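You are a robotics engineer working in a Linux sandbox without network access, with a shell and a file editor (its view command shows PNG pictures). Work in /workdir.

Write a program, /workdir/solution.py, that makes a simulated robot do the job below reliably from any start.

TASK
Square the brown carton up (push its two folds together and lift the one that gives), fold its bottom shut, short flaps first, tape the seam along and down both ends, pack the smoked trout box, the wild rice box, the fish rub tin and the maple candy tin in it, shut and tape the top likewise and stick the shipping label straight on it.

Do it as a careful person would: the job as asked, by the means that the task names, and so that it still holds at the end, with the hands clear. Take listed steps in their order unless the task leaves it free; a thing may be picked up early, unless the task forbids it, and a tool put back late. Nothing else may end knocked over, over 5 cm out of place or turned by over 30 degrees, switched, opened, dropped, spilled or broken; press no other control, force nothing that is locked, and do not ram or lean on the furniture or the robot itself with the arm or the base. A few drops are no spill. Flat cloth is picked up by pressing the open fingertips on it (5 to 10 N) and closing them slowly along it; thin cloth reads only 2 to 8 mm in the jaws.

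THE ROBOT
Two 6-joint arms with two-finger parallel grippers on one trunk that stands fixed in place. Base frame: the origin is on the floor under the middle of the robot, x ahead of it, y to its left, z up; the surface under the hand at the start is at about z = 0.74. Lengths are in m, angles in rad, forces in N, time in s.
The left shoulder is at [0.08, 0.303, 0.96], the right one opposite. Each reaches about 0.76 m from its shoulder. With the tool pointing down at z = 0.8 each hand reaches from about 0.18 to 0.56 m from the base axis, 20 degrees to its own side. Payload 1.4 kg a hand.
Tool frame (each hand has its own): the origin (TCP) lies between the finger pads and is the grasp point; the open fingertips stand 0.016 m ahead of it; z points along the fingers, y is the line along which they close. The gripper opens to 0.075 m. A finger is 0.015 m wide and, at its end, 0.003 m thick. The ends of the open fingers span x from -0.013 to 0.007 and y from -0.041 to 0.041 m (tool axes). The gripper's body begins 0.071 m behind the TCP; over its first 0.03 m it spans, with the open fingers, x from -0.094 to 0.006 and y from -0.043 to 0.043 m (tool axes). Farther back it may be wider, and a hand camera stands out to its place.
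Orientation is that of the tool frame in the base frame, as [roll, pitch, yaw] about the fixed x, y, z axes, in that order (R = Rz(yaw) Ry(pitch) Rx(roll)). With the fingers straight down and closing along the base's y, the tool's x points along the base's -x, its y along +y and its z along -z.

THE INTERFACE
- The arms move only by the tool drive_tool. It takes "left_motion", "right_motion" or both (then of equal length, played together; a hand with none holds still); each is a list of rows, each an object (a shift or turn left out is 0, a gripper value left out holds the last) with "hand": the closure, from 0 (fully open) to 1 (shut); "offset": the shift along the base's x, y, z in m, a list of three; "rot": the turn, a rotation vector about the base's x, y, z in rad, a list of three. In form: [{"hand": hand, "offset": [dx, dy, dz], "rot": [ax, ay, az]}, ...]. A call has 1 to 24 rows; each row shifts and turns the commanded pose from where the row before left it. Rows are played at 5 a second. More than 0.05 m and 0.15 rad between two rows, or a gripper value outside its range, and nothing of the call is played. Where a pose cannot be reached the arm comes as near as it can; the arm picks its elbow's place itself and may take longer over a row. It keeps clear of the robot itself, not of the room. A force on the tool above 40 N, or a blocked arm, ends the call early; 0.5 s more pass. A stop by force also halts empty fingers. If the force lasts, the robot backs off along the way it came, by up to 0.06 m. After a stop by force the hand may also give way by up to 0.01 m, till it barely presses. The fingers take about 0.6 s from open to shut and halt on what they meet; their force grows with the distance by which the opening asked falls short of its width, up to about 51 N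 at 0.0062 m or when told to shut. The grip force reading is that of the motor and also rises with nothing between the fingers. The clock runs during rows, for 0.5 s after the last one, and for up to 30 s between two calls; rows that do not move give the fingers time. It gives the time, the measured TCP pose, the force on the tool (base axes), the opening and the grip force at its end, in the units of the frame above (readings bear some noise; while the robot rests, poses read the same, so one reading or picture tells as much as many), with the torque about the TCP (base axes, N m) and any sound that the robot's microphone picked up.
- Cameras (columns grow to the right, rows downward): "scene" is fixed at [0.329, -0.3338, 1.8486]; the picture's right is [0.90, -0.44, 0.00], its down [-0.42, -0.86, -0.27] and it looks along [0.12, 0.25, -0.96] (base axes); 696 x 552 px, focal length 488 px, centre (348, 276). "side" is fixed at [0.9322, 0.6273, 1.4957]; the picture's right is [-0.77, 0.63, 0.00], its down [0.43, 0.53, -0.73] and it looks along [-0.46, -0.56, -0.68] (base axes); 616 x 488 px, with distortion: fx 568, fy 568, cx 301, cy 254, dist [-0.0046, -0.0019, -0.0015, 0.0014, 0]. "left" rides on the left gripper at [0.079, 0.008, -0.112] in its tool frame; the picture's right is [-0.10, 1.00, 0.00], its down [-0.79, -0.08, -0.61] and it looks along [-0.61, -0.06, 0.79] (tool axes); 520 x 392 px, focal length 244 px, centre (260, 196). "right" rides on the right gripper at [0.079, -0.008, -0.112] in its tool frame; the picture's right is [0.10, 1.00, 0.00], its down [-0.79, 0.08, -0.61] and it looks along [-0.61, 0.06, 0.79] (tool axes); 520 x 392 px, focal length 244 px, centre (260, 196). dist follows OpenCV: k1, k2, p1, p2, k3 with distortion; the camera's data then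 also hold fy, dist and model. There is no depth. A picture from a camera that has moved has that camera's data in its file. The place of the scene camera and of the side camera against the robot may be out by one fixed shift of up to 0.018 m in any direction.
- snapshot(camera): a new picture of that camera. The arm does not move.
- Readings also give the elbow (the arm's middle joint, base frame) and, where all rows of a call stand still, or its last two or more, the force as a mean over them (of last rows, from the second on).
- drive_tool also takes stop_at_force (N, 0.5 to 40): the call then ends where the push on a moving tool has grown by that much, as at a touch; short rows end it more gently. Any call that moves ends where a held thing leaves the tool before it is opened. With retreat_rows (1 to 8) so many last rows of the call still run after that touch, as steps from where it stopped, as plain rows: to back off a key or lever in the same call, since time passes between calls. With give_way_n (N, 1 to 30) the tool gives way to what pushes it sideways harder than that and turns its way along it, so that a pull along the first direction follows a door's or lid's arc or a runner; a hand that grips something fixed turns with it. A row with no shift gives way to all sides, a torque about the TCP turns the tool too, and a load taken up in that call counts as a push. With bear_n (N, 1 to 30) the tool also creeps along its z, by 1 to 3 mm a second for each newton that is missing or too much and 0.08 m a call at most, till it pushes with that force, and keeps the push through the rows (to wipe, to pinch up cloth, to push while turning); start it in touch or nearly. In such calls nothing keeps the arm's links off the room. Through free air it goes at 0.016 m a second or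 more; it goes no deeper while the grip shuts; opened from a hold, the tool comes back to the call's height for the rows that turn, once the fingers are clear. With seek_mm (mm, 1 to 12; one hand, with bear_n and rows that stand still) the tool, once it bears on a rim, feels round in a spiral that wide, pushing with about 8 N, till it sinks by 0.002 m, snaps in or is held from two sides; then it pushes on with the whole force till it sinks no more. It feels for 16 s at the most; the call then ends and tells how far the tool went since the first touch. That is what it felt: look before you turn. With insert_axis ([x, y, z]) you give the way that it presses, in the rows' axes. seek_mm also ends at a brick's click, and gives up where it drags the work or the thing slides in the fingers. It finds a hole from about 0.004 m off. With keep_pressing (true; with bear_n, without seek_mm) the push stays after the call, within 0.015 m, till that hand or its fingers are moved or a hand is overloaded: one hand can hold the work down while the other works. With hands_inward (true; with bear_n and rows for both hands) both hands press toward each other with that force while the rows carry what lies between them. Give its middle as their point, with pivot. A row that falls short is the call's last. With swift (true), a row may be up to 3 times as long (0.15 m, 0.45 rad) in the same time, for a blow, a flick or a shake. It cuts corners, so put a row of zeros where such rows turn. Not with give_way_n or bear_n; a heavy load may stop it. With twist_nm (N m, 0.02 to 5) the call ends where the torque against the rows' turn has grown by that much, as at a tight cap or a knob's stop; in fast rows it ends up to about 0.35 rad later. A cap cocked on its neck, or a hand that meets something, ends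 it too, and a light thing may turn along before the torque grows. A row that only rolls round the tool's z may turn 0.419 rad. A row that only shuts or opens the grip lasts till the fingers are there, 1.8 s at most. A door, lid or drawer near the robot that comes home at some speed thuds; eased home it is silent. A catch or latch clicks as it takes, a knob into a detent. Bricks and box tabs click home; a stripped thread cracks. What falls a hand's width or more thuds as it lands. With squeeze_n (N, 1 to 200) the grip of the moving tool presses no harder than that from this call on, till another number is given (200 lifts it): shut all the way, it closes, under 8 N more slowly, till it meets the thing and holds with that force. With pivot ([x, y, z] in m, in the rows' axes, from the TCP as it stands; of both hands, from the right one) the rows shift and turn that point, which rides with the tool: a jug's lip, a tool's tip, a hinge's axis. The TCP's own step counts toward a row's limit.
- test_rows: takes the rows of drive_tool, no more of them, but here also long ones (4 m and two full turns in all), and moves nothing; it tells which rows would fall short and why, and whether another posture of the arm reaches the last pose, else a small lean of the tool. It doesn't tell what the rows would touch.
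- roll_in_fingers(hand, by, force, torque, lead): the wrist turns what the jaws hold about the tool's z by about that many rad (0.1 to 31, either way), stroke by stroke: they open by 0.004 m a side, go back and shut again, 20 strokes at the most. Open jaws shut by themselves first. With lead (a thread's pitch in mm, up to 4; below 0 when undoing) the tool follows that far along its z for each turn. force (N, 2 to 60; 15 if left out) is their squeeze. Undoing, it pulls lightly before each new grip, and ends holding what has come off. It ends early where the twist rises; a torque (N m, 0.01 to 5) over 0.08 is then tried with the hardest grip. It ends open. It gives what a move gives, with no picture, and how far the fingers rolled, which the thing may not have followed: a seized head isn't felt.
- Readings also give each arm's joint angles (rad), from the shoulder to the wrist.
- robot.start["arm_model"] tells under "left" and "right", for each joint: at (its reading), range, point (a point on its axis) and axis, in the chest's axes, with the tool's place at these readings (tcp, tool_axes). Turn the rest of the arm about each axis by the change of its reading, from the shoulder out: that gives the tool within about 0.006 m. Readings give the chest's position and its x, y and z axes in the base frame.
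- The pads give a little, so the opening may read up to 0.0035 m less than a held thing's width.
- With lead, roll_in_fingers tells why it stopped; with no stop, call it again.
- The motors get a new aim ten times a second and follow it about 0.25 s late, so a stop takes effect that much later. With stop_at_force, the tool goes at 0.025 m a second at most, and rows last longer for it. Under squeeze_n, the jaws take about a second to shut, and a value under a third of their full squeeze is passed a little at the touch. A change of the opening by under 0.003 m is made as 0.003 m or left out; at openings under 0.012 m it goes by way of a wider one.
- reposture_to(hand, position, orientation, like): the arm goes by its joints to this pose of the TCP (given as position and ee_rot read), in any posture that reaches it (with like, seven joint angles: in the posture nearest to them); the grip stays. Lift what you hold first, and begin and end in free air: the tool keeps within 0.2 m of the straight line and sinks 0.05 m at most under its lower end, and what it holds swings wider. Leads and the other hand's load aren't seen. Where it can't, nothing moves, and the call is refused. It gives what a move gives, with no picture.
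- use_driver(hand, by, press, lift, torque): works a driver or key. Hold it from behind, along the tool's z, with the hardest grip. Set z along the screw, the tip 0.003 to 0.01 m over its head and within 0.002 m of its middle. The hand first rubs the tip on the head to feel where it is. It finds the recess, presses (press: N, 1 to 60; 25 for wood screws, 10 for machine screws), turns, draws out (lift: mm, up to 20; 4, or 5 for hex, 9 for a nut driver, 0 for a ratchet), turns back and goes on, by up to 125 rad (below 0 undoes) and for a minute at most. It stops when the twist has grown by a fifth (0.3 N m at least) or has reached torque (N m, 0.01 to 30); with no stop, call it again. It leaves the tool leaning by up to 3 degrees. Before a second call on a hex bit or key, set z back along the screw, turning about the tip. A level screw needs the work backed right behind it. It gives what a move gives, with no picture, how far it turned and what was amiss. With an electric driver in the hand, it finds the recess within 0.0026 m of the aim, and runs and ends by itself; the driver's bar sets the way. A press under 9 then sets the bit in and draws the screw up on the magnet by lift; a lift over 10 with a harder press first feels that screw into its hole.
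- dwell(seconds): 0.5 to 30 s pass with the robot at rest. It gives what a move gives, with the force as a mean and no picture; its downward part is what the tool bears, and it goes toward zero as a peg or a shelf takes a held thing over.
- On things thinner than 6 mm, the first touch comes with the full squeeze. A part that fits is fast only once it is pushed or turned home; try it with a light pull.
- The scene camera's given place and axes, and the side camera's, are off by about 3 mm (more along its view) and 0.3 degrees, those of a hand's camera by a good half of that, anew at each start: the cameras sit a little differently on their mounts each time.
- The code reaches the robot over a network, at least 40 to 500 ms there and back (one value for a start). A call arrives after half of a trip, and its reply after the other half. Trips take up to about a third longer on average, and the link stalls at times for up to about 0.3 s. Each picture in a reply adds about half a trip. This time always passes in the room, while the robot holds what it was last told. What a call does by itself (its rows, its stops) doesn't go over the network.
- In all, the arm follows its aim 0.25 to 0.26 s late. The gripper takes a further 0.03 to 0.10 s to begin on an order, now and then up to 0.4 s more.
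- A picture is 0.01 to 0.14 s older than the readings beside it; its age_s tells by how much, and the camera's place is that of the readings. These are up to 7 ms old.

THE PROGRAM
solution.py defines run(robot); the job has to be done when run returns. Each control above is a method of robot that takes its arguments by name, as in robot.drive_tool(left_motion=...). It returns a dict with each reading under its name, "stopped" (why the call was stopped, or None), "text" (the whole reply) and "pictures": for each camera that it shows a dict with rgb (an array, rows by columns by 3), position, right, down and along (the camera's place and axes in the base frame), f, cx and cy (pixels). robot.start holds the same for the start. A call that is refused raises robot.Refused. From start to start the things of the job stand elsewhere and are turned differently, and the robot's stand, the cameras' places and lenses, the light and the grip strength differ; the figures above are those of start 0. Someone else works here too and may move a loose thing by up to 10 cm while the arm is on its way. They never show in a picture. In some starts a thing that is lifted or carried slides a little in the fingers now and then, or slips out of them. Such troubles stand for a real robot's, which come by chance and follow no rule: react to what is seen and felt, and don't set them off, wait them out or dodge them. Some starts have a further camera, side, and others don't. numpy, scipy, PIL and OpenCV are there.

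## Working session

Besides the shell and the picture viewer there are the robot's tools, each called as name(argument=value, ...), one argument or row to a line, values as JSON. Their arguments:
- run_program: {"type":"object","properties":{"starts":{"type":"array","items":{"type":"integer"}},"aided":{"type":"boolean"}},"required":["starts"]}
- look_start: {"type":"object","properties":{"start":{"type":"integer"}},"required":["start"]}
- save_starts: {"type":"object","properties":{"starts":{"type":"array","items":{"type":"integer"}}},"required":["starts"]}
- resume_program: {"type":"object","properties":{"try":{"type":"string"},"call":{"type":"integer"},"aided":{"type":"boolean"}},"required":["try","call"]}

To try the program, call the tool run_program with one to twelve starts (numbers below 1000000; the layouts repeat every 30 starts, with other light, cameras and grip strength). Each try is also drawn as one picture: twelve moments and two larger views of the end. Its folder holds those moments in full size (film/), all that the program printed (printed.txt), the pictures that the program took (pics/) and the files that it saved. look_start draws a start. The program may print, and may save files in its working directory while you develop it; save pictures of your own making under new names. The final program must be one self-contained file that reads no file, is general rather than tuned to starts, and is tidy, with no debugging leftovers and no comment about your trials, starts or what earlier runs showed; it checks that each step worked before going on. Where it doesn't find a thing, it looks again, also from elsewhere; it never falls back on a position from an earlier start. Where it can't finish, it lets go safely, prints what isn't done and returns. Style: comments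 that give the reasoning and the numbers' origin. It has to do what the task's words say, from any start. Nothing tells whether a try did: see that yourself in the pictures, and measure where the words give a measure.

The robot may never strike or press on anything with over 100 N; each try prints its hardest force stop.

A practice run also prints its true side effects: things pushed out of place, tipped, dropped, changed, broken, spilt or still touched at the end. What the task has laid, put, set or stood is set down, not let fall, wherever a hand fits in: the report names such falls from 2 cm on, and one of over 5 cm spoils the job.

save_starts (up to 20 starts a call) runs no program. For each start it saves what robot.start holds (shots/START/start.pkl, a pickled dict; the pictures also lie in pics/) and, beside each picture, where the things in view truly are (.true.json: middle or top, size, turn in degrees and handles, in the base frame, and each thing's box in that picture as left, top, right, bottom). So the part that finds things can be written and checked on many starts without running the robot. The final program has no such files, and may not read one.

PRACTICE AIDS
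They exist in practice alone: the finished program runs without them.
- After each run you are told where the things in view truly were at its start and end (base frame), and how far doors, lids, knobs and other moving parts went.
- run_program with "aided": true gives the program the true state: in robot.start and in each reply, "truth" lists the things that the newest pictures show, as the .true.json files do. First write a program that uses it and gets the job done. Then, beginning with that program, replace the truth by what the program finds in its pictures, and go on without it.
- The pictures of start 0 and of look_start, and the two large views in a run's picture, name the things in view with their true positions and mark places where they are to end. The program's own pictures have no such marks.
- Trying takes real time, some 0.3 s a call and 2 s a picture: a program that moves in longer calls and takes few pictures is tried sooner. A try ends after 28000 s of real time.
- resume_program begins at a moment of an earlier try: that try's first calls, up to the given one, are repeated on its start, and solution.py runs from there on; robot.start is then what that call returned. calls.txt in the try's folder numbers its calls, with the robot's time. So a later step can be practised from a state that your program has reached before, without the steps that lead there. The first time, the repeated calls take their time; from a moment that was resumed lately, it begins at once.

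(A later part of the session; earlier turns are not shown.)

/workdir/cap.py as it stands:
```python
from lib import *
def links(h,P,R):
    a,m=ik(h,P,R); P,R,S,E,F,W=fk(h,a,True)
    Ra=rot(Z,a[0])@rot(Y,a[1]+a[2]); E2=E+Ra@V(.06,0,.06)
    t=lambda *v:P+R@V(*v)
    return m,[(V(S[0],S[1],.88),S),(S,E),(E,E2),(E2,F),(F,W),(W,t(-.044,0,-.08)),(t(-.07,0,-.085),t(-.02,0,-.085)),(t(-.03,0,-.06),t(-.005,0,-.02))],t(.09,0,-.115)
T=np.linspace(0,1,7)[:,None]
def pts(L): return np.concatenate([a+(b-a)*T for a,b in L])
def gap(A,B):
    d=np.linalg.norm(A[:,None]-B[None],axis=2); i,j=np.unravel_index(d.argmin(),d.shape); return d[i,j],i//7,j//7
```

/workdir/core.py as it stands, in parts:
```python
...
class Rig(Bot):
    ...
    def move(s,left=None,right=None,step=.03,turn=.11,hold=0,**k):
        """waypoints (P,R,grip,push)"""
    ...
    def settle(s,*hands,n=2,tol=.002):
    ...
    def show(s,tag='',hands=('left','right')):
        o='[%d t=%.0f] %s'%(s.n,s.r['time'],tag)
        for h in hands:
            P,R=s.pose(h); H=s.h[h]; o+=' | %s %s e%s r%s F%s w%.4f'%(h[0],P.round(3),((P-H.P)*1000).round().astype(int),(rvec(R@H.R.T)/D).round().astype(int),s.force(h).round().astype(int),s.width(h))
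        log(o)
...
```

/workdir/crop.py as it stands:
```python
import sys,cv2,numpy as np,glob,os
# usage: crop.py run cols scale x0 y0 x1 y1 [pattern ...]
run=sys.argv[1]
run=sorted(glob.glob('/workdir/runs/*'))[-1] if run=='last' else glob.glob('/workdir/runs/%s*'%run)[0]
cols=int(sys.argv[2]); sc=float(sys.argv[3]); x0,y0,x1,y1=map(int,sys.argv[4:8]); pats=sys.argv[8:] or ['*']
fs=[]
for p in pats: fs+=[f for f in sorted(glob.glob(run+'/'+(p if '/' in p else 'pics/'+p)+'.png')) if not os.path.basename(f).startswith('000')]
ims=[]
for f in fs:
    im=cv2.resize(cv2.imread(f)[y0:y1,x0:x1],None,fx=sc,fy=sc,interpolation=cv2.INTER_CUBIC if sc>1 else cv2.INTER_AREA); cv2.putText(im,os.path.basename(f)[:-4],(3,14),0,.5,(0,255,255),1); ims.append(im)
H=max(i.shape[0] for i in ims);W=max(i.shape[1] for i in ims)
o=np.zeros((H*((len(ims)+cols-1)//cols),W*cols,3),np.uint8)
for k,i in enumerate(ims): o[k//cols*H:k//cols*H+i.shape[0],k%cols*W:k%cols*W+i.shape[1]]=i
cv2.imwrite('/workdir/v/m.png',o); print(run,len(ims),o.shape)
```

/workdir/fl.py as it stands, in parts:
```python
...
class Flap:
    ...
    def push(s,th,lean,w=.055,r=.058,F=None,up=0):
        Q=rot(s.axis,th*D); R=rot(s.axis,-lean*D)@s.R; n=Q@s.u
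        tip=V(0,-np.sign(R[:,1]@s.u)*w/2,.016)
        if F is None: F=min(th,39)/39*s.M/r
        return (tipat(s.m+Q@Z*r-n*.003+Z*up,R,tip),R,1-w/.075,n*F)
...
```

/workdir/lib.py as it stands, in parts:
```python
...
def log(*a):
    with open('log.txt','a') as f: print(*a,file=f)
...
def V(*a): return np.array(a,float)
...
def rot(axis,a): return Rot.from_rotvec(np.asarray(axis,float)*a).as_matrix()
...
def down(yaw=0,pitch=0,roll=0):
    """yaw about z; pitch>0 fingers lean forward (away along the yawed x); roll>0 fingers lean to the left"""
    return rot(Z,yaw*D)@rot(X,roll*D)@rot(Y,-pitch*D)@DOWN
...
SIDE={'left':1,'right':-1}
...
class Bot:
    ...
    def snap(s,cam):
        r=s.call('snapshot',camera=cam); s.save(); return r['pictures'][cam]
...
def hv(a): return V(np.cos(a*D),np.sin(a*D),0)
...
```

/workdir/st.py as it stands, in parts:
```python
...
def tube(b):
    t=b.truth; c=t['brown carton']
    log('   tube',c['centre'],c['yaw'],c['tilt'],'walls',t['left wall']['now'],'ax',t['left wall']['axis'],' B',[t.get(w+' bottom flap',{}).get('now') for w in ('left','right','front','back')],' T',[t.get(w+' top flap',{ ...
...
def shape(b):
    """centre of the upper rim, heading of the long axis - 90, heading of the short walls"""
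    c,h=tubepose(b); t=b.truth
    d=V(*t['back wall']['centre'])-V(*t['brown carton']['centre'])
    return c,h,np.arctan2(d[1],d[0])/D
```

View /workdir/v/m.png

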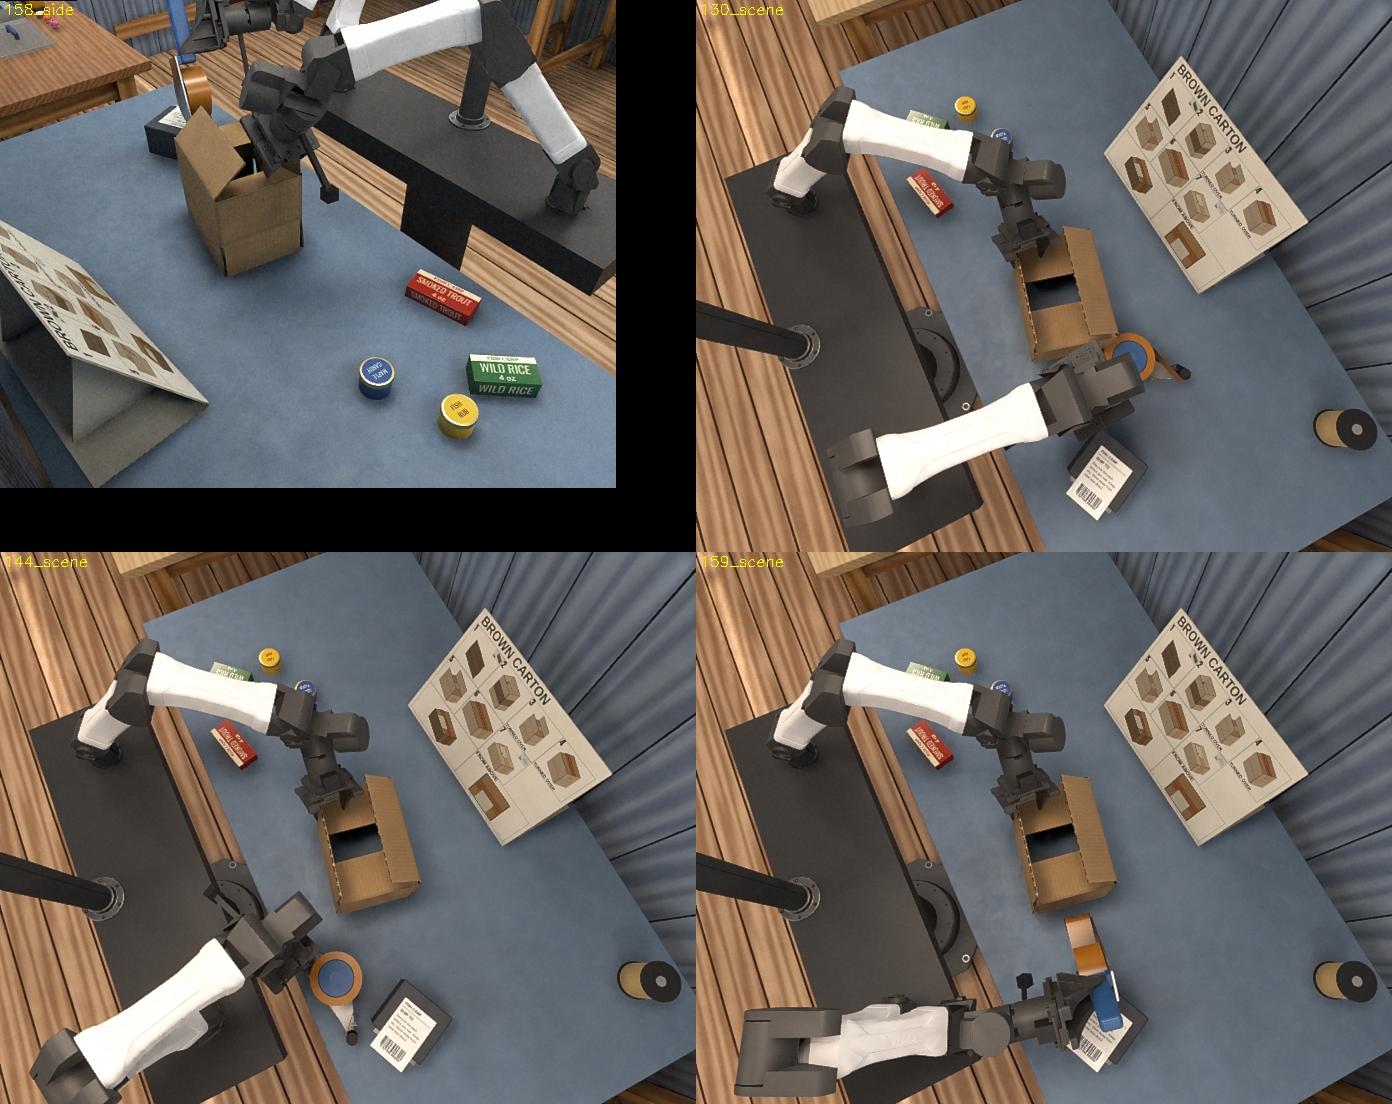

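```bash
cd /workdir
cat >> gn.py <<'E'
def longflaps(b,c,h):
    u=hv(h); m=hv(h+90)
    F=Flap(c,h,'far','right',0,50); N=Flap(c,h,'near','left',.05,50)
    b.move(right=[F.push(-12,-30,F=0,up=.05)],step=.04); b.settle('right'); b.move(right=[F.push(-8,-30,F=0)]); b.show('far'); tube(b)
    for th,f in ((8,4),(15,7),(25,8),(35,8),(50,8),(70,9),(90,10)):
        P,Q,g,N_=F.push(th,np.interp(th,(0,30,80),(-30,-22,0)),r=.065,F=f,w=.05); s=-m*.3*(N_@u)
        b.move(right=[(P,Q,g,N_+s)],left=[(None,None,None,-Z*4-(N_*V(1,1,0)+s)*.8)],step=.012); b.show(th); tube(b)
    def p(f,th,ln,w,r,N): 
        P,Q,g,_=f.push(th,ln,w=w,r=r,F=0); n=rot(f.axis,min(th+5,90)*D)@f.u
        return P,Q,g,n*N
    b.move(right=[p(F,90,ln,w,.06,16) for w,ln in ((.04,0),(.025,-3),(.012,-5),(0,-5))],left=[(None,None,None,O)],step=.006); b.show('shut'); tube(b)
    b.move(left=[p(N,-6,5,.05,.066,0)],step=.015); b.show('up'); tube(b)
    for th,ln,f in ((8,8,4),(15,10,7),(25,12,9),(40,14,10),(55,14,10),(70,10,10),(90,0,18)):
        P,Q,g,N_=p(N,th,ln,.055,.066 if th<80 else .058,f); s=-m*.3*(N_@u)
        b.move(left=[(P,Q,g,N_+s)],right=[(None,None,None,-Z*16-(N_*V(1,1,0)+s)*.6)],step=.012); b.show(th); tube(b)
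E
cat > solution.py <<'E'
import sys; sys.path.insert(0,'/workdir')
from gn import *
def run(robot):
  try:
    b=Rig(robot,'/workdir/runs/057_start0/state_072.pkl')
    c,h,_=shape(b); log(c,h)
    b.move(right=[(V(.47,-.22,1.06),down(60,35))])
    longflaps(b,c,h); b.snap('side')
    b.move(right=[(None,None,None,O),(b.h['right'].P+V(-.02,-.04,.05),down(70,40),None),(V(.40,-.33,.98),down(0,15),0)]); b.show('away'); tube(b)
    b.snap('scene')
  except Exception:
    import traceback; log(traceback.format_exc()[-300:])
E
```

```text
(no output)
```

resume_program(
  try="057_start0",
  call=72,
  aided=true,
)

```text
start 0: the program ran to its end; ended at 178 s after 25 calls; force stops 0; side effects: post carton left bottom is still touched; post carton front bottom is still touched; picture: runs/059_start0/film.png
truly, at the start (base frame, m): brown carton middle [0.484, 0.089, 0.742], turned -100.0 degrees; smoked trout box middle [0.32, 0.256, 0.754], turned 103.0 degrees; brown carton inside top [0.441, 0.097, 0.823], turned -100.0 degrees; wild rice box middle [0.38, 0.427, 0.758], turned 137.0 degrees; fish rub tin middle [0.491, 0.428, 0.759], turned 173.0 degrees; maple candy tin middle [0.535, 0.306, 0.759], turned -6.0 degrees; shipping label middle [0.385, -0.496, 0.815], turned -65.0 degrees; brown carton back bottom flap middle [0.366, -0.052, 0.751], turned to 0.0 degrees (shut 90.0, open 0.0); brown carton back wall middle [0.456, -0.068, 0.751], turned to 178.0 degrees (shut 90.0, open 0.0); brown carton front bottom flap middle [0.395, 0.105, 0.742], turned to 0.0 degrees (shut 90.0, open 0.0); brown carton left bottom flap middle [0.404, 0.134, 0.748], turned to 0.0 degrees (shut 90.0, open 0.0); brown carton left wall middle [0.49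, 0.119, 0.748], turned to 2.0 degrees (shut 90.0, open 0.0); brown carton back top flap middle [0.546, -0.084, 0.751], turned to 0.0 degrees (shut 90.0, open 0.0); brown carton front top flap middle [0.574, 0.073, 0.742], turned to 0.0 degrees (shut 90.0, open 0.0); brown carton left top flap middle [0.576, 0.104, 0.748], turned to 0.0 degrees (shut 90.0, open 0.0); blue tape gun middle [0.51, -0.295, 0.769], turned -8.0 degrees
truly, at the end (base frame, m): brown carton middle [0.408, -0.128, 0.871], turned -93.0 degrees; smoked trout box middle [0.32, 0.256, 0.754], turned 103.0 degrees; brown carton inside top [0.489, -0.132, 0.916], turned -93.0 degrees; wild rice box middle [0.38, 0.427, 0.758], turned 137.0 degrees; fish rub tin middle [0.491, 0.428, 0.759], turned 173.0 degrees; maple candy tin middle [0.535, 0.306, 0.759], turned -6.0 degrees; shipping label middle [0.385, -0.496, 0.815], turned -65.0 degrees; brown carton left bottom flap middle [0.495, -0.056, 0.906], turned to 106.9 degrees (shut 90.0, open 0.0); brown carton left wall middle [0.496, -0.017, 0.871], turned to 92.3 degrees (shut 90.0, open 0.0); brown carton front bottom flap middle [0.41, -0.128, 0.963], turned to 3.2 degrees (shut 90.0, open 0.0); brown carton back bottom flap middle [0.541, -0.128, 0.949], turned to 48.6 degrees (shut 90.0, open 0.0); brown carton left top flap middle [0.496, -0.017, 0.784], turned to -0.0 degrees (shut 90.0, open 0.0); brown carton right bottom flap middle [0.484, -0.2, 0.911], turned to 99.5 degrees (shut 90.0, open 0.0); brown carton right wall middle [0.484, -0.24, 0.871], turned to 92.3 degrees (shut 90.0, open 0.0); brown carton front top flap middle [0.407, -0.128, 0.78], turned to -1.6 degrees (shut 90.0, open 0.0); brown carton back wall middle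 [0.572, -0.13, 0.871], turned to 87.7 degrees (shut 90.0, open 0.0)
truly, parts that move: brown carton back bottom flap turns from 90 (shut) to 0 (open) degrees: 0 at the start, -2.3 to 90.4 on the way, 48.6 at the end; brown carton back wall turns from 90 (shut) to 0 (open) degrees: 178 at the start, 87.3 to 178 on the way, 87.7 at the end; brown carton front bottom flap turns from 90 (shut) to 0 (open) degrees: 0 at the start, -2.3 to 3.2 on the way, 3.2 at the end; brown carton left bottom flap turns from 90 (shut) to 0 (open) degrees: 0 at the start, 0 to 107.5 on the way, 106.9 at the end; brown carton left wall turns from 90 (shut) to 0 (open) degrees: 2 at the start, 2 to 92.7 on the way, 92.3 at the end; brown carton back top flap turns from 90 (shut) to 0 (open) degrees: 0 at the start, 0 to 0 on the way, 0 at the end; brown carton front top flap turns from 90 (shut) to 0 (open) degrees: 0 at the start, -2.2 to 0.9 on the way, -1.6 at the end; brown carton left top flap turns from 90 (shut) to 0 (open) degrees: 0 at the start, 0 to 0 on the way, -0 at the end
```

```bash
cd /workdir && ./l 240 | sed 's/F\[[^]]*\] //g'; python3 crop.py last 2 1 100 0 616 420 '*side' '*scene'
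```

```text
/workdir/runs/059_start0
[ 0.454  -0.113   0.9215] 7.188537142736649
[77 t=147] far | l [ 0.377 -0.039  0.924] e[-1  2 -2] r[ 0  0 -1] w0.0348 | r [ 0.523 -0.119  0.979] e[ 6 -1  5] r[ 0 -1  0] w0.0551 ## [0.373, -0.121, 0.871] -83.0 90 walls 88.3   B [93.2, 91.0, 1.4, -1.8]
[78 t=149] 8 | l [ 0.383 -0.038  0.924] e[ 5  3 -2] r[ 0 -1  0] w0.0348 | r [ 0.497 -0.119  0.979] e[-6  0 -5] r[0 2 0] w0.0502 ## [0.366, -0.122, 0.871] -87.0 90 walls 92.3   B [93.0, 91.0, 2.6, 11.5]
[79 t=150] 15 | l [ 0.383 -0.038  0.924] e[ 5  3 -2] r[ 0 -1  0] w0.0351 | r [ 0.48  -0.119  0.975] e[-15   1  -8] r[0 5 0] w0.0505 ## [0.366, -0.122, 0.871] -87.0 90 walls 92.3   B [93.0, 91.0, 2.6, 22.2]
[80 t=151] 25 | l [ 0.384 -0.038  0.924] e[ 5  3 -2] r[ 0 -1  0] w0.0351 | r [ 0.471 -0.12   0.972] e[-13   2  -9] r[1 4 0] w0.0505 ## [0.366, -0.122, 0.871] -87.0 90 walls 92.3   B [93.0, 91.0, 2.6, 29.0]
[81 t=152] 35 | l [ 0.383 -0.039  0.924] e[ 5  2 -2] r[ 0 -1  0] w0.0351 | r [ 0.464 -0.123  0.97 ] e[-10   0  -7] r[0 3 0] w0.0505 ## [0.364, -0.123, 0.871] -88.0 90 walls 92.3   B [93.0, 91.0, 2.3, 35.5]
[82 t=153] 50 | l [ 0.382 -0.039  0.924] e[ 4  2 -2] r[ 0 -1  0] w0.0351 | r [ 0.453 -0.124  0.963] e[-9  1 -6] r[0 2 0] w0.0505 ## [0.364, -0.123, 0.871] -88.0 90 walls 92.3   B [93.0, 91.0, 2.3, 50.7]
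[83 t=154] 70 | l [ 0.382 -0.039  0.924] e[ 4  2 -2] r[ 0 -1  0] w0.0348 | r [ 0.437 -0.127  0.941] e[-14  -1 -14] r[-1  4  0] w0.0499 ## [0.364, -0.123, 0.871] -88.0 90 walls 92.3   B [93.0, 91.0, 2.3, 83.1]
[84 t=156] 90 | l [ 0.379 -0.041  0.924] e[ 1  0 -2] r[ 0 -1 -1] w0.0345 | r [ 0.449 -0.128  0.932] e[ 2 -2 -3] r[-1 -1  0] w0.0499 ## [0.364, -0.123, 0.871] -88.0 90 walls 92.3   B [93.0, 91.0, 2.2, 90.4]
[85 t=158] shut | l [ 0.38  -0.043  0.927] e[ 2 -2  1] r[ 0 -1 -1] w0.0345 | r [ 0.452 -0.146  0.881] e[-23 -23 -54] r[-9  8  0] w0.0000 ## [0.396, -0.13, 0.871] -81.0 90 walls 87.8   B [89.7, 111.4, 1.0, 81.8]
[86 t=160] up | l [ 0.381 -0.062  0.998] e[ 1 -2 -1] r[ 0 -1  0] w0.0496 | r [ 0.452 -0.147  0.88 ] e[-23 -24 -54] r[-10   8   0] w0.0000 ## [0.396, -0.13, 0.871] -81.0 90 walls 87.7   B [88.9, 111.6, 1.0, 81.9]
[87 t=162] 8 | l [ 0.416 -0.058  1.004] e[18 -1  3] r[ 0 -4  1] w0.0548 | r [ 0.447 -0.147  0.881] e[-28 -24 -54] r[-10  10   0] w0.0000 ## [0.394, -0.131, 0.871] -81.0 90 walls 88.0   B [89.0, 111.4, 2.9, 82.2]
[88 t=163] 15 | l [ 0.429 -0.055  1.006] e[23  1  5] r[ 0 -5  3] w0.0548 | r [ 0.443 -0.146  0.881] e[-32 -23 -54] r[-10  11   0] w0.0000 ## [0.401, -0.129, 0.871] -88.0 90 walls 90.4   B [89.4, 110.8, 2.9, 83.2]
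[89 t=164] 25 | l [ 0.432 -0.056  1.   ] e[16 -1  2] r[ 0 -3  2] w0.0548 | r [ 0.443 -0.145  0.881] e[-32 -23 -54] r[-10  11  -1] w0.0000 ## [0.403, -0.128, 0.871] -89.0 90 walls 90.8   B [89.4, 110.7, 2.4, 83.3]
[90 t=166] 40 | l [ 0.436 -0.053  0.981] e[  6   0 -10] r[1 0 1] w0.0551 | r [ 0.445 -0.145  0.88 ] e[-30 -23 -54] r[-10  11  -1] w0.0000 ## [0.408, -0.128, 0.871] -91.0 90 walls 92.3   B [89.6, 110.2, -0.4, 83.2]
[91 t=167] 55 | l [ 0.438 -0.046  0.95 ] e[ -5   6 -28] r[3 3 0] w0.0548 | r [ 0.445 -0.147  0.88 ] e[-30 -24 -54] r[-10  11  -1] w0.0000 ## [0.409, -0.128, 0.871] -91.0 90 walls 92.3   B [89.6, 110.4, -1.7, 83.4]
[92 t=168] 70 | l [ 0.439 -0.035  0.923] e[-13  16 -39] r[5 5 1] w0.0548 | r [ 0.447 -0.148  0.88 ] e[-28 -25 -55] r[-10  10  -1] w0.0000 ## [0.41, -0.128, 0.871] -92.0 90 walls 92.3   B [95.6, 110.6, -2.3, 83.3]
[93 t=170] 90 | l [ 0.431 -0.038  0.918] e[-20  12 -17] r[4 5 0] w0.0548 | r [ 0.454 -0.148  0.88 ] e[-21 -25 -55] r[-10   9  -1] w0.0000 ## [0.411, -0.128, 0.871] -92.0 90 walls 92.3   B [107.2, 110.5, 0.5, 82.2]
[96 t=177] away | l [ 0.433 -0.04   0.918] e[-18  11 -17] r[3 5 0] w0.0548 | r [ 0.397 -0.331  0.978] e[-3 -1 -2] r[0 1 0] w0.0751 ## [0.408, -0.128, 0.871] -93.0 90 walls 92.3   B [106.9, 99.5, 3.1, 48.6]
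/workdir/runs/059_start0 2 (420, 1032, 3)
```

View /workdir/v/m.png

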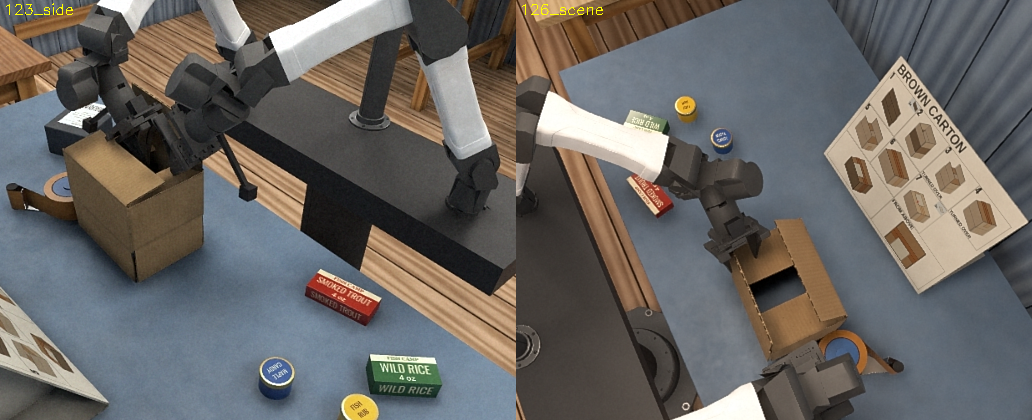

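```bash
cd /workdir
python3 - <<'E'
s=open('gn.py').read(); s=s[:s.index('def longflaps')]
s+='''def longflaps(b,c,h):
    u=hv(h); m=hv(h+90)
    F=Flap(c,h,'far','right',0,50); N=Flap(c,h,'near','left',.05,50)
    def p(f,th,ln,w,r,N): 
        P,Q,g,_=f.push(th,ln,w=w,r=r,F=0); n=rot(f.axis,min(th+5,90)*D)@f.u
        return P-n*(.003 if w==0 else 0),Q,g,n*N
    b.move(right=[F.push(-16,0,w=0,F=0,up=.05)],step=.04); b.settle('right'); b.move(right=[p(F,-10,0,0,.06,0)]); b.show('far'); tube(b)
    for th,f in ((5,4),(15,8),(25,9),(35,10),(50,10),(70,10),(90,16)):
        P,Q,g,N_=p(F,th,np.interp(th,(0,50,90),(0,5,0)),0,.06,f); s=-m*.35*(N_@u)
        b.move(right=[(P,Q,g,N_+s)],left=[(None,None,None,-Z*4-(N_*V(1,1,0)+s)*.8)],step=.012); b.show(th); tube(b)
    b.move(left=[p(N,-6,5,.05,.062,0)],step=.015); b.show('up'); tube(b)
    for th,ln,f in ((8,8,4),(15,10,7),(25,12,9),(40,14,10),(55,14,10),(70,10,10),(90,0,18)):
        P,Q,g,N_=p(N,th,ln,.05,.062 if th<80 else .056,f); s=-m*.3*(N_@u)
        b.move(left=[(P,Q,g,N_+s)],right=[(None,None,None,-Z*16-(N_*V(1,1,0)+s)*.6)],step=.012); b.show(th); tube(b)
'''
open('gn.py','w').write(s)
E
```

```text
(no output)
```

resume_program(
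  try="057_start0",
  call=72,
  aided=true,
)

```text
start 0: the program ran to its end; ended at 176 s after 24 calls; force stops 0; side effects: post carton left bottom is still touched; post carton front bottom is still touched; picture: runs/060_start0/film.png
truly, at the start (base frame, m): brown carton middle [0.484, 0.089, 0.742], turned -100.0 degrees; smoked trout box middle [0.32, 0.256, 0.754], turned 103.0 degrees; brown carton inside top [0.441, 0.097, 0.823], turned -100.0 degrees; wild rice box middle [0.38, 0.427, 0.758], turned 137.0 degrees; fish rub tin middle [0.491, 0.428, 0.759], turned 173.0 degrees; maple candy tin middle [0.535, 0.306, 0.759], turned -6.0 degrees; shipping label middle [0.385, -0.496, 0.815], turned -65.0 degrees; brown carton back bottom flap middle [0.366, -0.052, 0.751], turned to 0.0 degrees (shut 90.0, open 0.0); brown carton back wall middle [0.456, -0.068, 0.751], turned to 178.0 degrees (shut 90.0, open 0.0); brown carton front bottom flap middle [0.395, 0.105, 0.742], turned to 0.0 degrees (shut 90.0, open 0.0); brown carton left bottom flap middle [0.404, 0.134, 0.748], turned to 0.0 degrees (shut 90.0, open 0.0); brown carton left wall middle [0.49, 0.119, 0.748], turned to 2.0 degrees (shut 90.0, open 0.0); brown carton back top flap middle [0.546, -0.084, 0.751], turned to 0.0 degrees (shut 90.0, open 0.0); brown carton front top flap middle [0.574, 0.073, 0.742], turned to 0.0 degrees (shut 90.0, open 0.0); brown carton left top flap middle [0.576, 0.104, 0.748], turned to 0.0 degrees (shut 90.0, open 0.0); blue tape gun middle [0.51, -0.295, 0.769], turned -8.0 degrees
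truly, at the end (base frame, m): brown carton middle [0.364, -0.138, 0.872], turned -86.0 degrees; smoked trout box middle [0.32, 0.256, 0.754], turned 103.0 degrees; brown carton inside top [0.445, -0.131, 0.917], turned -86.0 degrees; wild rice box middle [0.38, 0.427, 0.758], turned 137.0 degrees; fish rub tin middle [0.491, 0.428, 0.759], turned 173.0 degrees; maple candy tin middle [0.535, 0.306, 0.759], turned -6.0 degrees; shipping label middle [0.385, -0.496, 0.815], turned -65.0 degrees; brown carton left bottom flap middle [0.439, -0.062, 0.904], turned to 109.2 degrees (shut 90.0, open 0.0); brown carton front bottom flap middle [0.37, -0.136, 0.963], turned to 9.6 degrees (shut 90.0, open 0.0); brown carton left wall middle [0.438, -0.024, 0.87], turned to 87.6 degrees (shut 90.0, open 0.0); brown carton back bottom flap middle [0.513, -0.132, 0.962], turned to 20.1 degrees (shut 90.0, open 0.0); brown carton left top flap middle [0.438, -0.025, 0.783], turned to -0.0 degrees (shut 90.0, open 0.0); brown carton right bottom flap middle [0.452, -0.205, 0.92], turned to 90.6 degrees (shut 90.0, open 0.0); brown carton front top flap middle [0.356, -0.14, 0.782], turned to -11.3 degrees (shut 90.0, open 0.0); brown carton back wall middle [0.527, -0.133, 0.873], turned to 92.4 degrees (shut 90.0, open 0.0); brown carton right wall middle [0.453, -0.247, 0.875], turned to 87.6 degrees (shut 90.0, open 0.0)
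truly, parts that move: brown carton back bottom flap turns from 90 (shut) to 0 (open) degrees: 0 at the start, -2.3 to 30.3 on the way, 20.1 at the end; brown carton back wall turns from 90 (shut) to 0 (open) degrees: 178 at the start, 90.4 to 178 on the way, 92.4 at the end; brown carton front bottom flap turns from 90 (shut) to 0 (open) degrees: 0 at the start, 0 to 11.3 on the way, 9.6 at the end; brown carton left bottom flap turns from 90 (shut) to 0 (open) degrees: 0 at the start, 0 to 110.2 on the way, 109.2 at the end; brown carton left wall turns from 90 (shut) to 0 (open) degrees: 2 at the start, 2 to 89.6 on the way, 87.6 at the end; brown carton back top flap turns from 90 (shut) to 0 (open) degrees: 0 at the start, -15.4 to 0 on the way, -2 at the end; brown carton front top flap turns from 90 (shut) to 0 (open) degrees: 0 at the start, -11.3 to 15.3 on the way, -11.3 at the end; brown carton left top flap turns from 90 (shut) to 0 (open) degrees: 0 at the start, 0 to 0 on the way, -0 at the end
```

```bash
cd /workdir && ./l 240 | sed 's/F\[[^]]*\] //g; s/r\[[^]]*\] //g; s/w0.0[0-9]*//g; s/ 90 walls//'; python3 crop.py last 2 1 100 0 616 420 '*side' '*scene'
```

```text
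/workdir/runs/060_start0
[ 0.454  -0.113   0.9215] 7.188537142736649
  !! ik right -0.68854575051536
  !! ik right -0.68854575051536
  !! ik right -0.68854575051536
  !! ik right -0.5814087299917234
[77 t=147] far | l [ 0.377 -0.039  0.924] e[-1  2 -2]  | r [ 0.589 -0.105  0.976] e[ 37   8 -14]  ## [0.373, -0.121, 0.871] -83.0 88.3   B [93.2, 91.0, 1.4, -2.3]
  !! ik right -0.4517462371579253
[78 t=149] 5 | l [ 0.386 -0.039  0.924] e[ 8  2 -2]  | r [ 0.582 -0.096  0.981] e[ 46  19 -12]  ## [0.375, -0.122, 0.871] -83.0 89.1   B [92.2, 91.0, 2.7, -1.2]
  !! ik right -0.3745502841272972
[79 t=150] 15 | l [ 0.4   -0.036  0.926] e[22  4 -1]  | r [ 0.58  -0.09   0.981] e[ 54  27 -11]  ## [0.387, -0.12, 0.871] -86.0 89.6   B [89.5, 90.9, 0.9, 0.3]
  !! ik right -0.2870647638447352
[80 t=151] 25 | l [ 0.402 -0.036  0.926] e[24  5  0]  | r [ 0.58  -0.09   0.983] e[64 28 -6]  ## [0.389, -0.12, 0.871] -86.0 89.6   B [88.9, 90.9, 0.9, 0.6]
  !! ik right -0.17769060451702812
[81 t=152] 35 | l [ 0.403 -0.036  0.926] e[25  5  0]  | r [ 0.571 -0.092  0.984] e[64 26  0]  ## [0.389, -0.12, 0.871] -87.0 89.6   B [88.3, 90.8, 0.9, 2.3]
  !! ik right -0.10682523850407177
[82 t=154] 50 | l [ 0.4   -0.037  0.926] e[22  4 -1]  | r [ 0.557 -0.098  0.991] e[63 23 16]  ## [0.386, -0.12, 0.871] -87.0 89.2   B [88.8, 90.8, 0.9, 14.4]
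[83 t=155] 70 | l [ 0.384 -0.04   0.923] e[ 6  1 -3]  | r [ 0.522 -0.113  0.963] e[40  8  5]  ## [0.367, -0.122, 0.87] -89.0 88.5   B [93.2, 90.8, 3.2, 24.3]
[84 t=156] 90 | l [ 0.372 -0.043  0.922] e[-6 -2 -5]  | r [ 0.504 -0.121  0.953] e[28  1 15]  ## [0.355, -0.125, 0.869] -89.0 89 walls 87.6   B [94.1, 90.8, 2.5, 24.9]
[85 t=158] up | l [ 0.364 -0.057  0.974] e[-16   2 -21]  | r [ 0.492 -0.126  0.951] e[16 -4 13]  ## [0.339, -0.141, 0.871] -84.0 91 walls 88.0   B [81.2, 90.7, 3.2, 27.3]
[86 t=160] 8 | l [ 0.372 -0.058  0.977] e[-23   0 -20]  | r [ 0.494 -0.125  0.951] e[18 -2 13]  ## [0.342, -0.142, 0.871] -84.0 91 walls 88.3   B [81.3, 90.7, 6.3, 27.7]
[87 t=161] 15 | l [ 0.378 -0.057  0.977] e[-24   0 -20]  | r [ 0.497 -0.123  0.952] e[22  0 14]  ## [0.348, -0.141, 0.871] -84.0 88.3   B [81.6, 90.7, 6.9, 28.7]
[88 t=162] 25 | l [ 0.384 -0.057  0.977] e[-28  -2 -18]  | r [ 0.501 -0.122  0.951] e[25  0 13]  ## [0.353, -0.141, 0.871] -84.0 88.4   B [81.9, 90.7, 8.1, 29.6]
[89 t=164] 40 | l [ 0.388 -0.057  0.974] e[-38  -3 -13]  | r [ 0.503 -0.122  0.951] e[27  0 13]  ## [0.355, -0.141, 0.871] -84.0 88.6   B [82.4, 90.7, 10.3, 30.0]
[90 t=165] 55 | l [ 0.387 -0.063  0.955] e[-50 -10 -20]  | r [ 0.505 -0.122  0.951] e[29  0 14]  ## [0.357, -0.141, 0.871] -84.0 88.7   B [82.7, 90.7, 10.3, 30.3]
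[91 t=166] 70 | l [ 0.384 -0.061  0.933] e[-62 -10 -27]  | r [ 0.506 -0.123  0.952] e[30  0 14]  ## [0.357, -0.141, 0.871] -84.0 88.6   B [86.4, 90.7, 6.2, 30.3]
[92 t=168] 90 | l [ 0.381 -0.057  0.917] e[-66  -5 -18]  | r [ 0.506 -0.124  0.951] e[30 -1 14]  ## [0.357, -0.141, 0.871] -84.0 88.5   B [110.1, 90.7, 11.3, 30.3]
[95 t=175] away | l [ 0.389 -0.054  0.917] e[-58  -3 -17]  | r [ 0.356 -0.326  1.012] e[-44   4  32]  ## [0.364, -0.138, 0.872] -86.0 87.6   B [109.1, 90.6, 9.6, 20.1]
/workdir/runs/060_start0 2 (420, 1032, 3)
```

View /workdir/v/m.png

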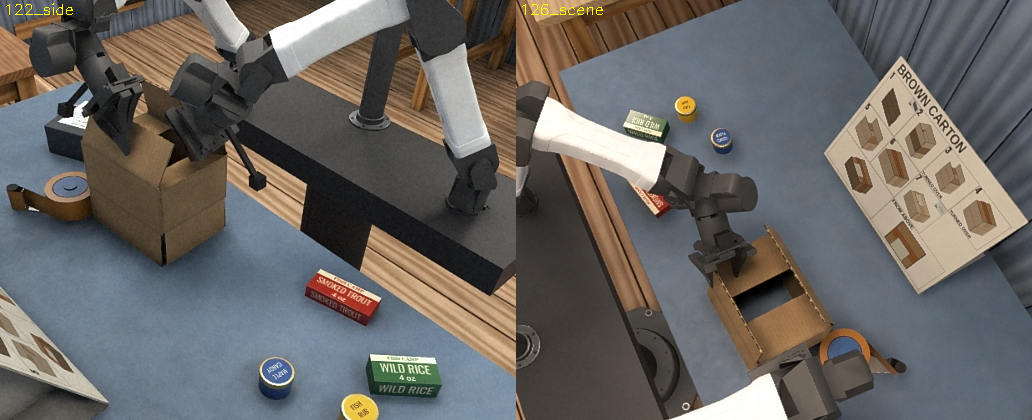

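```bash
cd /workdir && cat > dry.py <<'E'
# dry run of solution.py from a state file: ideal robot, static truth; prints ik warnings and the least gap between the arms
import sys,os,pickle,re,numpy as np
sys.path.insert(0,'/workdir')
from cap import *
src=open('/workdir/solution.py').read(); st=pickle.load(open(re.search(r"'(/workdir/runs/[^']*pkl)'",src).group(1),'rb'))
class Fake:
    def __init__(s):
        s.p=dict(st['cmd']); s.r=dict(st['r'],text='',stopped=None,pictures={'side':0,'scene':0,'left':0,'right':0}); s.start=s.r; s.n=st['n']
    def drive_tool(s,**k):
        s.n+=1; n=len(next(v for a,v in k.items() if a.endswith('motion'))); g=9
        for i in range(n):
            for h in SIDE:
                if h+'_motion' in k:
                    r=k[h+'_motion'][i]; s.p[h]=(s.p[h][0]+r['offset'],rot(r['rot'],1)@s.p[h][1])
            g=min(g,gap(*[pts(links(h,*s.p[h])[1]) for h in SIDE])[0])
        if g<.14: log('  !! gap',s.n,round(g,3))
        s.r=dict(s.r,time=s.r['time']+n*.2+.7)
        for h in SIDE: s.r[h+'_position']=s.p[h][0]; s.r[h+'_ee_rot']=Rot.from_matrix(s.p[h][1]).as_euler('xyz')
        return s.r
    def snapshot(s,**k): s.n+=1; return s.r
    dwell=snapshot
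os.makedirs('/tmp/dry',exist_ok=True); os.chdir('/tmp/dry'); open('log.txt','w')
import core; core.Rig.settle=lambda *a,**k:None
g={}; exec(src,g); g['run'](Fake())
L=open('log.txt').read().split('\n')
for i,l in enumerate(L):
    if '!!' in l or 'Error' in l or 'line ' in l: print(l[:60],'<-',next((x[:30] for x in L[i:] if x.startswith('[')),''))
print('dry done')
E
cat > ll <<'E'
#!/bin/bash
./l 240 | sed 's/F\[[^]]*\] //g; s/r\[[^]]*\] //g; s/w0.0[0-9]*//g; s/ 90 walls//'
E
chmod +x ll
python3 - <<'E'
s=open('gn.py').read(); s=s[:s.index('def longflaps')]
s+='''def longflaps(b,c,h):
    u=hv(h); m=hv(h+90)
    F=Flap(c,h,'far','right',0,50); N=Flap(c,h,'near','left',.05,50)
    def p(f,th,ln,w,r,N,up=0): 
        P,Q,g,_=f.push(th,ln,w=w,r=r,F=0,up=up); n=rot(f.axis,min(th+5,90)*D)@f.u
        return P,Q,g,n*N
    def far(*a):
        P,Q,g,N_=p(F,*a); s=-m*.3*(N_@u)
        b.move(right=[(P,Q,g,N_+s)],left=[(None,None,None,-Z*4-(N_*V(1,1,0)+s)*.8)],step=.012); b.show(a[0]); tube(b)
    b.move(right=[F.push(-12,-30,F=0,up=.05)],step=.04); b.settle('right'); b.move(right=[F.push(-8,-30,F=0)]); b.show('far'); tube(b)
    for th,f in ((8,4),(15,7),(35,8),(60,8),(90,10)): far(th,np.interp(th,(0,30,80),(-30,-22,0)),.05,.065,f)
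    b.move(right=[p(F,90,0,.05,.065,10)],hold=10)
    b.move(right=[p(F,70,0,.05,.065,4),p(F,50,0,.05,.065,0),p(F,50,-5,.05,.06,0,.025),p(F,48,-10,0,.055,0,.025)],step=.015); b.show('off'); tube(b)
    for th,f in ((50,2),(70,7),(90,16)): far(th,-5,0,.055,f)
    b.move(left=[p(N,-6,5,.05,.062,0)],step=.015); b.show('up'); tube(b)
    for th,ln,f in ((8,8,4),(15,10,7),(25,12,9),(40,14,10),(55,14,10),(70,10,10),(90,0,18)):
        P,Q,g,N_=p(N,th,ln,.05,.062 if th<80 else .056,f); s=-m*.3*(N_@u)
        b.move(left=[(P,Q,g,N_+s)],right=[(None,None,None,-Z*16-(N_*V(1,1,0)+s)*.6)],step=.012); b.show(th); tube(b)
'''
open('gn.py','w').write(s)
E
python3 dry.py
```

```text
  !! gap 77 0.123 <- [77 t=147] 15 | l [ 0.404 -0.0
  !! gap 78 0.123 <- [78 t=148] 35 | l [ 0.402 -0.0
  !! gap 79 0.125 <- [79 t=149] 60 | l [ 0.387 -0.0
  !! gap 80 0.139 <- [80 t=151] 90 | l [ 0.369 -0.0
  !! gap 86 0.135 <- [86 t=162] up | l [ 0.382 -0.0
  !! gap 87 0.117 <- [87 t=164] 8 | l [ 0.424 -0.05
  !! gap 88 0.115 <- [88 t=165] 15 | l [ 0.442 -0.0
  !! gap 89 0.116 <- [89 t=166] 25 | l [ 0.453 -0.0
  !! gap 90 0.121 <- [90 t=167] 40 | l [ 0.452 -0.0
  !! gap 91 0.128 <- [91 t=168] 55 | l [ 0.446 -0.0
  !! gap 92 0.135 <- [92 t=169] 70 | l [ 0.434 -0.0
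  !! gap 93 0.136 <- [93 t=171] 90 | l [0.395 0.004
  !! gap 95 0.139 <- [96 t=177] away | l [0.395 0.0
dry done
```

resume_program(
  try="057_start0",
  call=72,
  aided=true,
)

```text
start 0: the program ran to its end; ended at 183 s after 26 calls; force stops 0; side effects: post carton left bottom is still touched; post carton front bottom is still touched; picture: runs/061_start0/film.png
truly, at the start (base frame, m): brown carton middle [0.484, 0.089, 0.742], turned -100.0 degrees; smoked trout box middle [0.32, 0.256, 0.754], turned 103.0 degrees; brown carton inside top [0.441, 0.097, 0.823], turned -100.0 degrees; wild rice box middle [0.38, 0.427, 0.758], turned 137.0 degrees; fish rub tin middle [0.491, 0.428, 0.759], turned 173.0 degrees; maple candy tin middle [0.535, 0.306, 0.759], turned -6.0 degrees; shipping label middle [0.385, -0.496, 0.815], turned -65.0 degrees; brown carton back bottom flap middle [0.366, -0.052, 0.751], turned to 0.0 degrees (shut 90.0, open 0.0); brown carton back wall middle [0.456, -0.068, 0.751], turned to 178.0 degrees (shut 90.0, open 0.0); brown carton front bottom flap middle [0.395, 0.105, 0.742], turned to 0.0 degrees (shut 90.0, open 0.0); brown carton left bottom flap middle [0.404, 0.134, 0.748], turned to 0.0 degrees (shut 90.0, open 0.0); brown carton left wall middle [0.49, 0.119, 0.748], turned to 2.0 degrees (shut 90.0, open 0.0); brown carton back top flap middle [0.546, -0.084, 0.751], turned to 0.0 degrees (shut 90.0, open 0.0); brown carton front top flap middle [0.574, 0.073, 0.742], turned to 0.0 degrees (shut 90.0, open 0.0); brown carton left top flap middle [0.576, 0.104, 0.748], turned to 0.0 degrees (shut 90.0, open 0.0); blue tape gun middle [0.51, -0.295, 0.769], turned -8.0 degrees
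truly, at the end (base frame, m): brown carton middle [0.413, -0.128, 0.871], turned -95.0 degrees; smoked trout box middle [0.32, 0.256, 0.754], turned 103.0 degrees; brown carton inside top [0.494, -0.135, 0.916], turned -95.0 degrees; wild rice box middle [0.38, 0.427, 0.758], turned 137.0 degrees; fish rub tin middle [0.491, 0.428, 0.759], turned 173.0 degrees; maple candy tin middle [0.535, 0.306, 0.759], turned -6.0 degrees; shipping label middle [0.385, -0.496, 0.815], turned -65.0 degrees; brown carton left bottom flap middle [0.503, -0.059, 0.905], turned to 108.6 degrees (shut 90.0, open 0.0); brown carton left wall middle [0.505, -0.021, 0.871], turned to 92.3 degrees (shut 90.0, open 0.0); brown carton front bottom flap middle [0.414, -0.128, 0.963], turned to 1.8 degrees (shut 90.0, open 0.0); brown carton back bottom flap middle [0.544, -0.134, 0.947], turned to 52.8 degrees (shut 90.0, open 0.0); brown carton left top flap middle [0.505, -0.021, 0.784], turned to -0.0 degrees (shut 90.0, open 0.0); brown carton right wall middle [0.484, -0.244, 0.871], turned to 92.3 degrees (shut 90.0, open 0.0); brown carton right bottom flap middle [0.486, -0.203, 0.915], turned to 94.0 degrees (shut 90.0, open 0.0); brown carton front top flap middle [0.411, -0.128, 0.78], turned to -2.7 degrees (shut 90.0, open 0.0); brown carton back wall middle [0.577, -0.137, 0.871], turned to 87.7 degrees (shut 90.0, open 0.0)
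truly, parts that move: brown carton back bottom flap turns from 90 (shut) to 0 (open) degrees: 0 at the start, -2.3 to 90.4 on the way, 52.8 at the end; brown carton back wall turns from 90 (shut) to 0 (open) degrees: 178 at the start, 87.7 to 178 on the way, 87.7 at the end; brown carton front bottom flap turns from 90 (shut) to 0 (open) degrees: 0 at the start, -2.1 to 3.5 on the way, 1.8 at the end; brown carton left bottom flap turns from 90 (shut) to 0 (open) degrees: 0 at the start, 0 to 108.6 on the way, 108.6 at the end; brown carton left wall turns from 90 (shut) to 0 (open) degrees: 2 at the start, 2 to 92.3 on the way, 92.3 at the end; brown carton back top flap turns from 90 (shut) to 0 (open) degrees: 0 at the start, 0 to 9.1 on the way, 9.1 at the end; brown carton front top flap turns from 90 (shut) to 0 (open) degrees: 0 at the start, -3.7 to 0.5 on the way, -2.7 at the end; brown carton left top flap turns from 90 (shut) to 0 (open) degrees: 0 at the start, 0 to 0 on the way, -0 at the end
```

```bash
cd /workdir && ./ll; python3 crop.py last 2 1 100 0 616 420 '*side' '*scene'
```

```text
/workdir/runs/061_start0
[ 0.454  -0.113   0.9215] 7.188537142736649
[76 t=146] far | l [ 0.377 -0.039  0.924] e[-1  2 -2]  | r [ 0.522 -0.118  0.979] e[5 0 6]  ## [0.373, -0.121, 0.871] -83.0 88.3   B [93.2, 91.0, 1.4, -1.8]
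[77 t=148] 8 | l [ 0.382 -0.038  0.924] e[ 4  3 -2]  | r [ 0.498 -0.116  0.98 ] e[-5  3 -4]  ## [0.366, -0.122, 0.871] -87.0 92.3   B [92.9, 91.0, 2.4, 10.4]
[78 t=149] 15 | l [ 0.383 -0.038  0.924] e[ 5  3 -2]  | r [ 0.482 -0.117  0.976] e[-13   3  -7]  ## [0.366, -0.122, 0.871] -87.0 92.3   B [92.9, 91.0, 2.4, 19.8]
[79 t=150] 35 | l [ 0.383 -0.038  0.924] e[ 5  3 -2]  | r [ 0.466 -0.119  0.971] e[-8  4 -6]  ## [0.365, -0.122, 0.871] -87.0 92.3   B [92.9, 91.0, 2.4, 34.1]
[80 t=152] 60 | l [ 0.382 -0.039  0.924] e[ 4  2 -2]  | r [ 0.45  -0.121  0.96 ] e[-5  4 -3]  ## [0.365, -0.122, 0.871] -87.0 92.2   B [92.9, 91.0, 2.4, 57.8]
[81 t=153] 90 | l [ 0.379 -0.04   0.924] e[ 1  1 -2]  | r [ 0.451 -0.127  0.932] e[ 5  0 -3]  ## [0.365, -0.122, 0.871] -87.0 92.2   B [93.1, 91.0, 2.2, 90.4]
[83 t=159] off | l [ 0.379 -0.04   0.924] e[ 1  1 -3]  | r [ 0.497 -0.121  0.997] e[ 2 -1  1]  ## [0.365, -0.122, 0.871] -87.0 92.2   B [93.1, 91.0, 2.3, 51.0]
[84 t=161] 50 | l [ 0.38  -0.039  0.924] e[ 2  2 -2]  | r [ 0.488 -0.122  0.968] e[-7 -1 -1]  ## [0.365, -0.122, 0.871] -87.0 92.3   B [93.1, 91.0, 2.3, 53.9]
[85 t=162] 70 | l [ 0.381 -0.04   0.924] e[ 3  1 -3]  | r [ 0.473 -0.123  0.94 ] e[-11  -2 -14]  ## [0.365, -0.122, 0.871] -87.0 92.3   B [93.1, 90.9, 2.4, 86.8]
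[86 t=164] 90 | l [ 0.379 -0.04   0.924] e[ 1  1 -2]  | r [ 0.484 -0.124  0.932] e[ 4 -2 -3]  ## [0.365, -0.122, 0.871] -87.0 92.3   B [93.1, 90.9, 2.2, 90.4]
[87 t=166] up | l [ 0.381 -0.061  0.99 ] e[ 0 -2 -5]  | r [ 0.484 -0.124  0.932] e[ 4 -2 -3]  ## [0.365, -0.122, 0.871] -87.0 92.3   B [92.6, 90.9, -1.4, 90.4]
[88 t=168] 8 | l [ 0.405 -0.058  0.994] e[10  0 -3]  | r [ 0.469 -0.121  0.932] e[-11   1  -3]  ## [0.377, -0.122, 0.871] -87.0 92.3   B [91.7, 90.9, 3.5, 90.3]
[89 t=169] 15 | l [ 0.432 -0.051  1.   ] e[30  6  3]  | r [ 0.441 -0.137  0.888] e[-39 -15 -47]  ## [0.407, -0.122, 0.871] -93.0 92.3   B [89.5, 105.0, 0.1, 81.2]
[90 t=170] 25 | l [ 0.434 -0.051  0.995] e[22  5  0]  | r [ 0.44  -0.137  0.887] e[-39 -15 -48]  ## [0.407, -0.122, 0.871] -93.0 92.3   B [89.5, 105.4, 0.2, 81.5]
[91 t=171] 40 | l [ 0.436 -0.047  0.971] e[ 10   7 -16]  | r [ 0.442 -0.139  0.886] e[-38 -17 -49]  ## [0.409, -0.122, 0.871] -93.0 92.3   B [89.5, 106.3, -0.7, 81.8]
[92 t=172] 55 | l [ 0.438 -0.039  0.941] e[  2  13 -34]  | r [ 0.443 -0.14   0.885] e[-37 -18 -50]  ## [0.411, -0.122, 0.871] -94.0 92.3   B [89.5, 107.3, -2.1, 82.0]
[93 t=174] 70 | l [ 0.437 -0.035  0.933] e[ -9  16 -27]  | r [ 0.448 -0.141  0.884] e[-32 -19 -51]  ## [0.411, -0.122, 0.871] -94.0 92.3   B [89.5, 107.7, -1.0, 81.7]
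[94 t=176] 90 | l [ 0.43  -0.036  0.926] e[-16  15  -8]  | r [ 0.46  -0.142  0.885] e[-20 -20 -50]  ## [0.414, -0.122, 0.871] -94.0 92.3   B [90.9, 107.3, 1.7, 79.2]
[97 t=183] away | l [ 0.437 -0.036  0.918] e[-10  15 -17]  | r [ 0.398 -0.33   0.98 ] e[-2  0  0]  ## [0.413, -0.128, 0.871] -95.0 92.3   B [108.6, 94.0, 1.8, 52.8]
/workdir/runs/061_start0 2 (420, 1032, 3)
```

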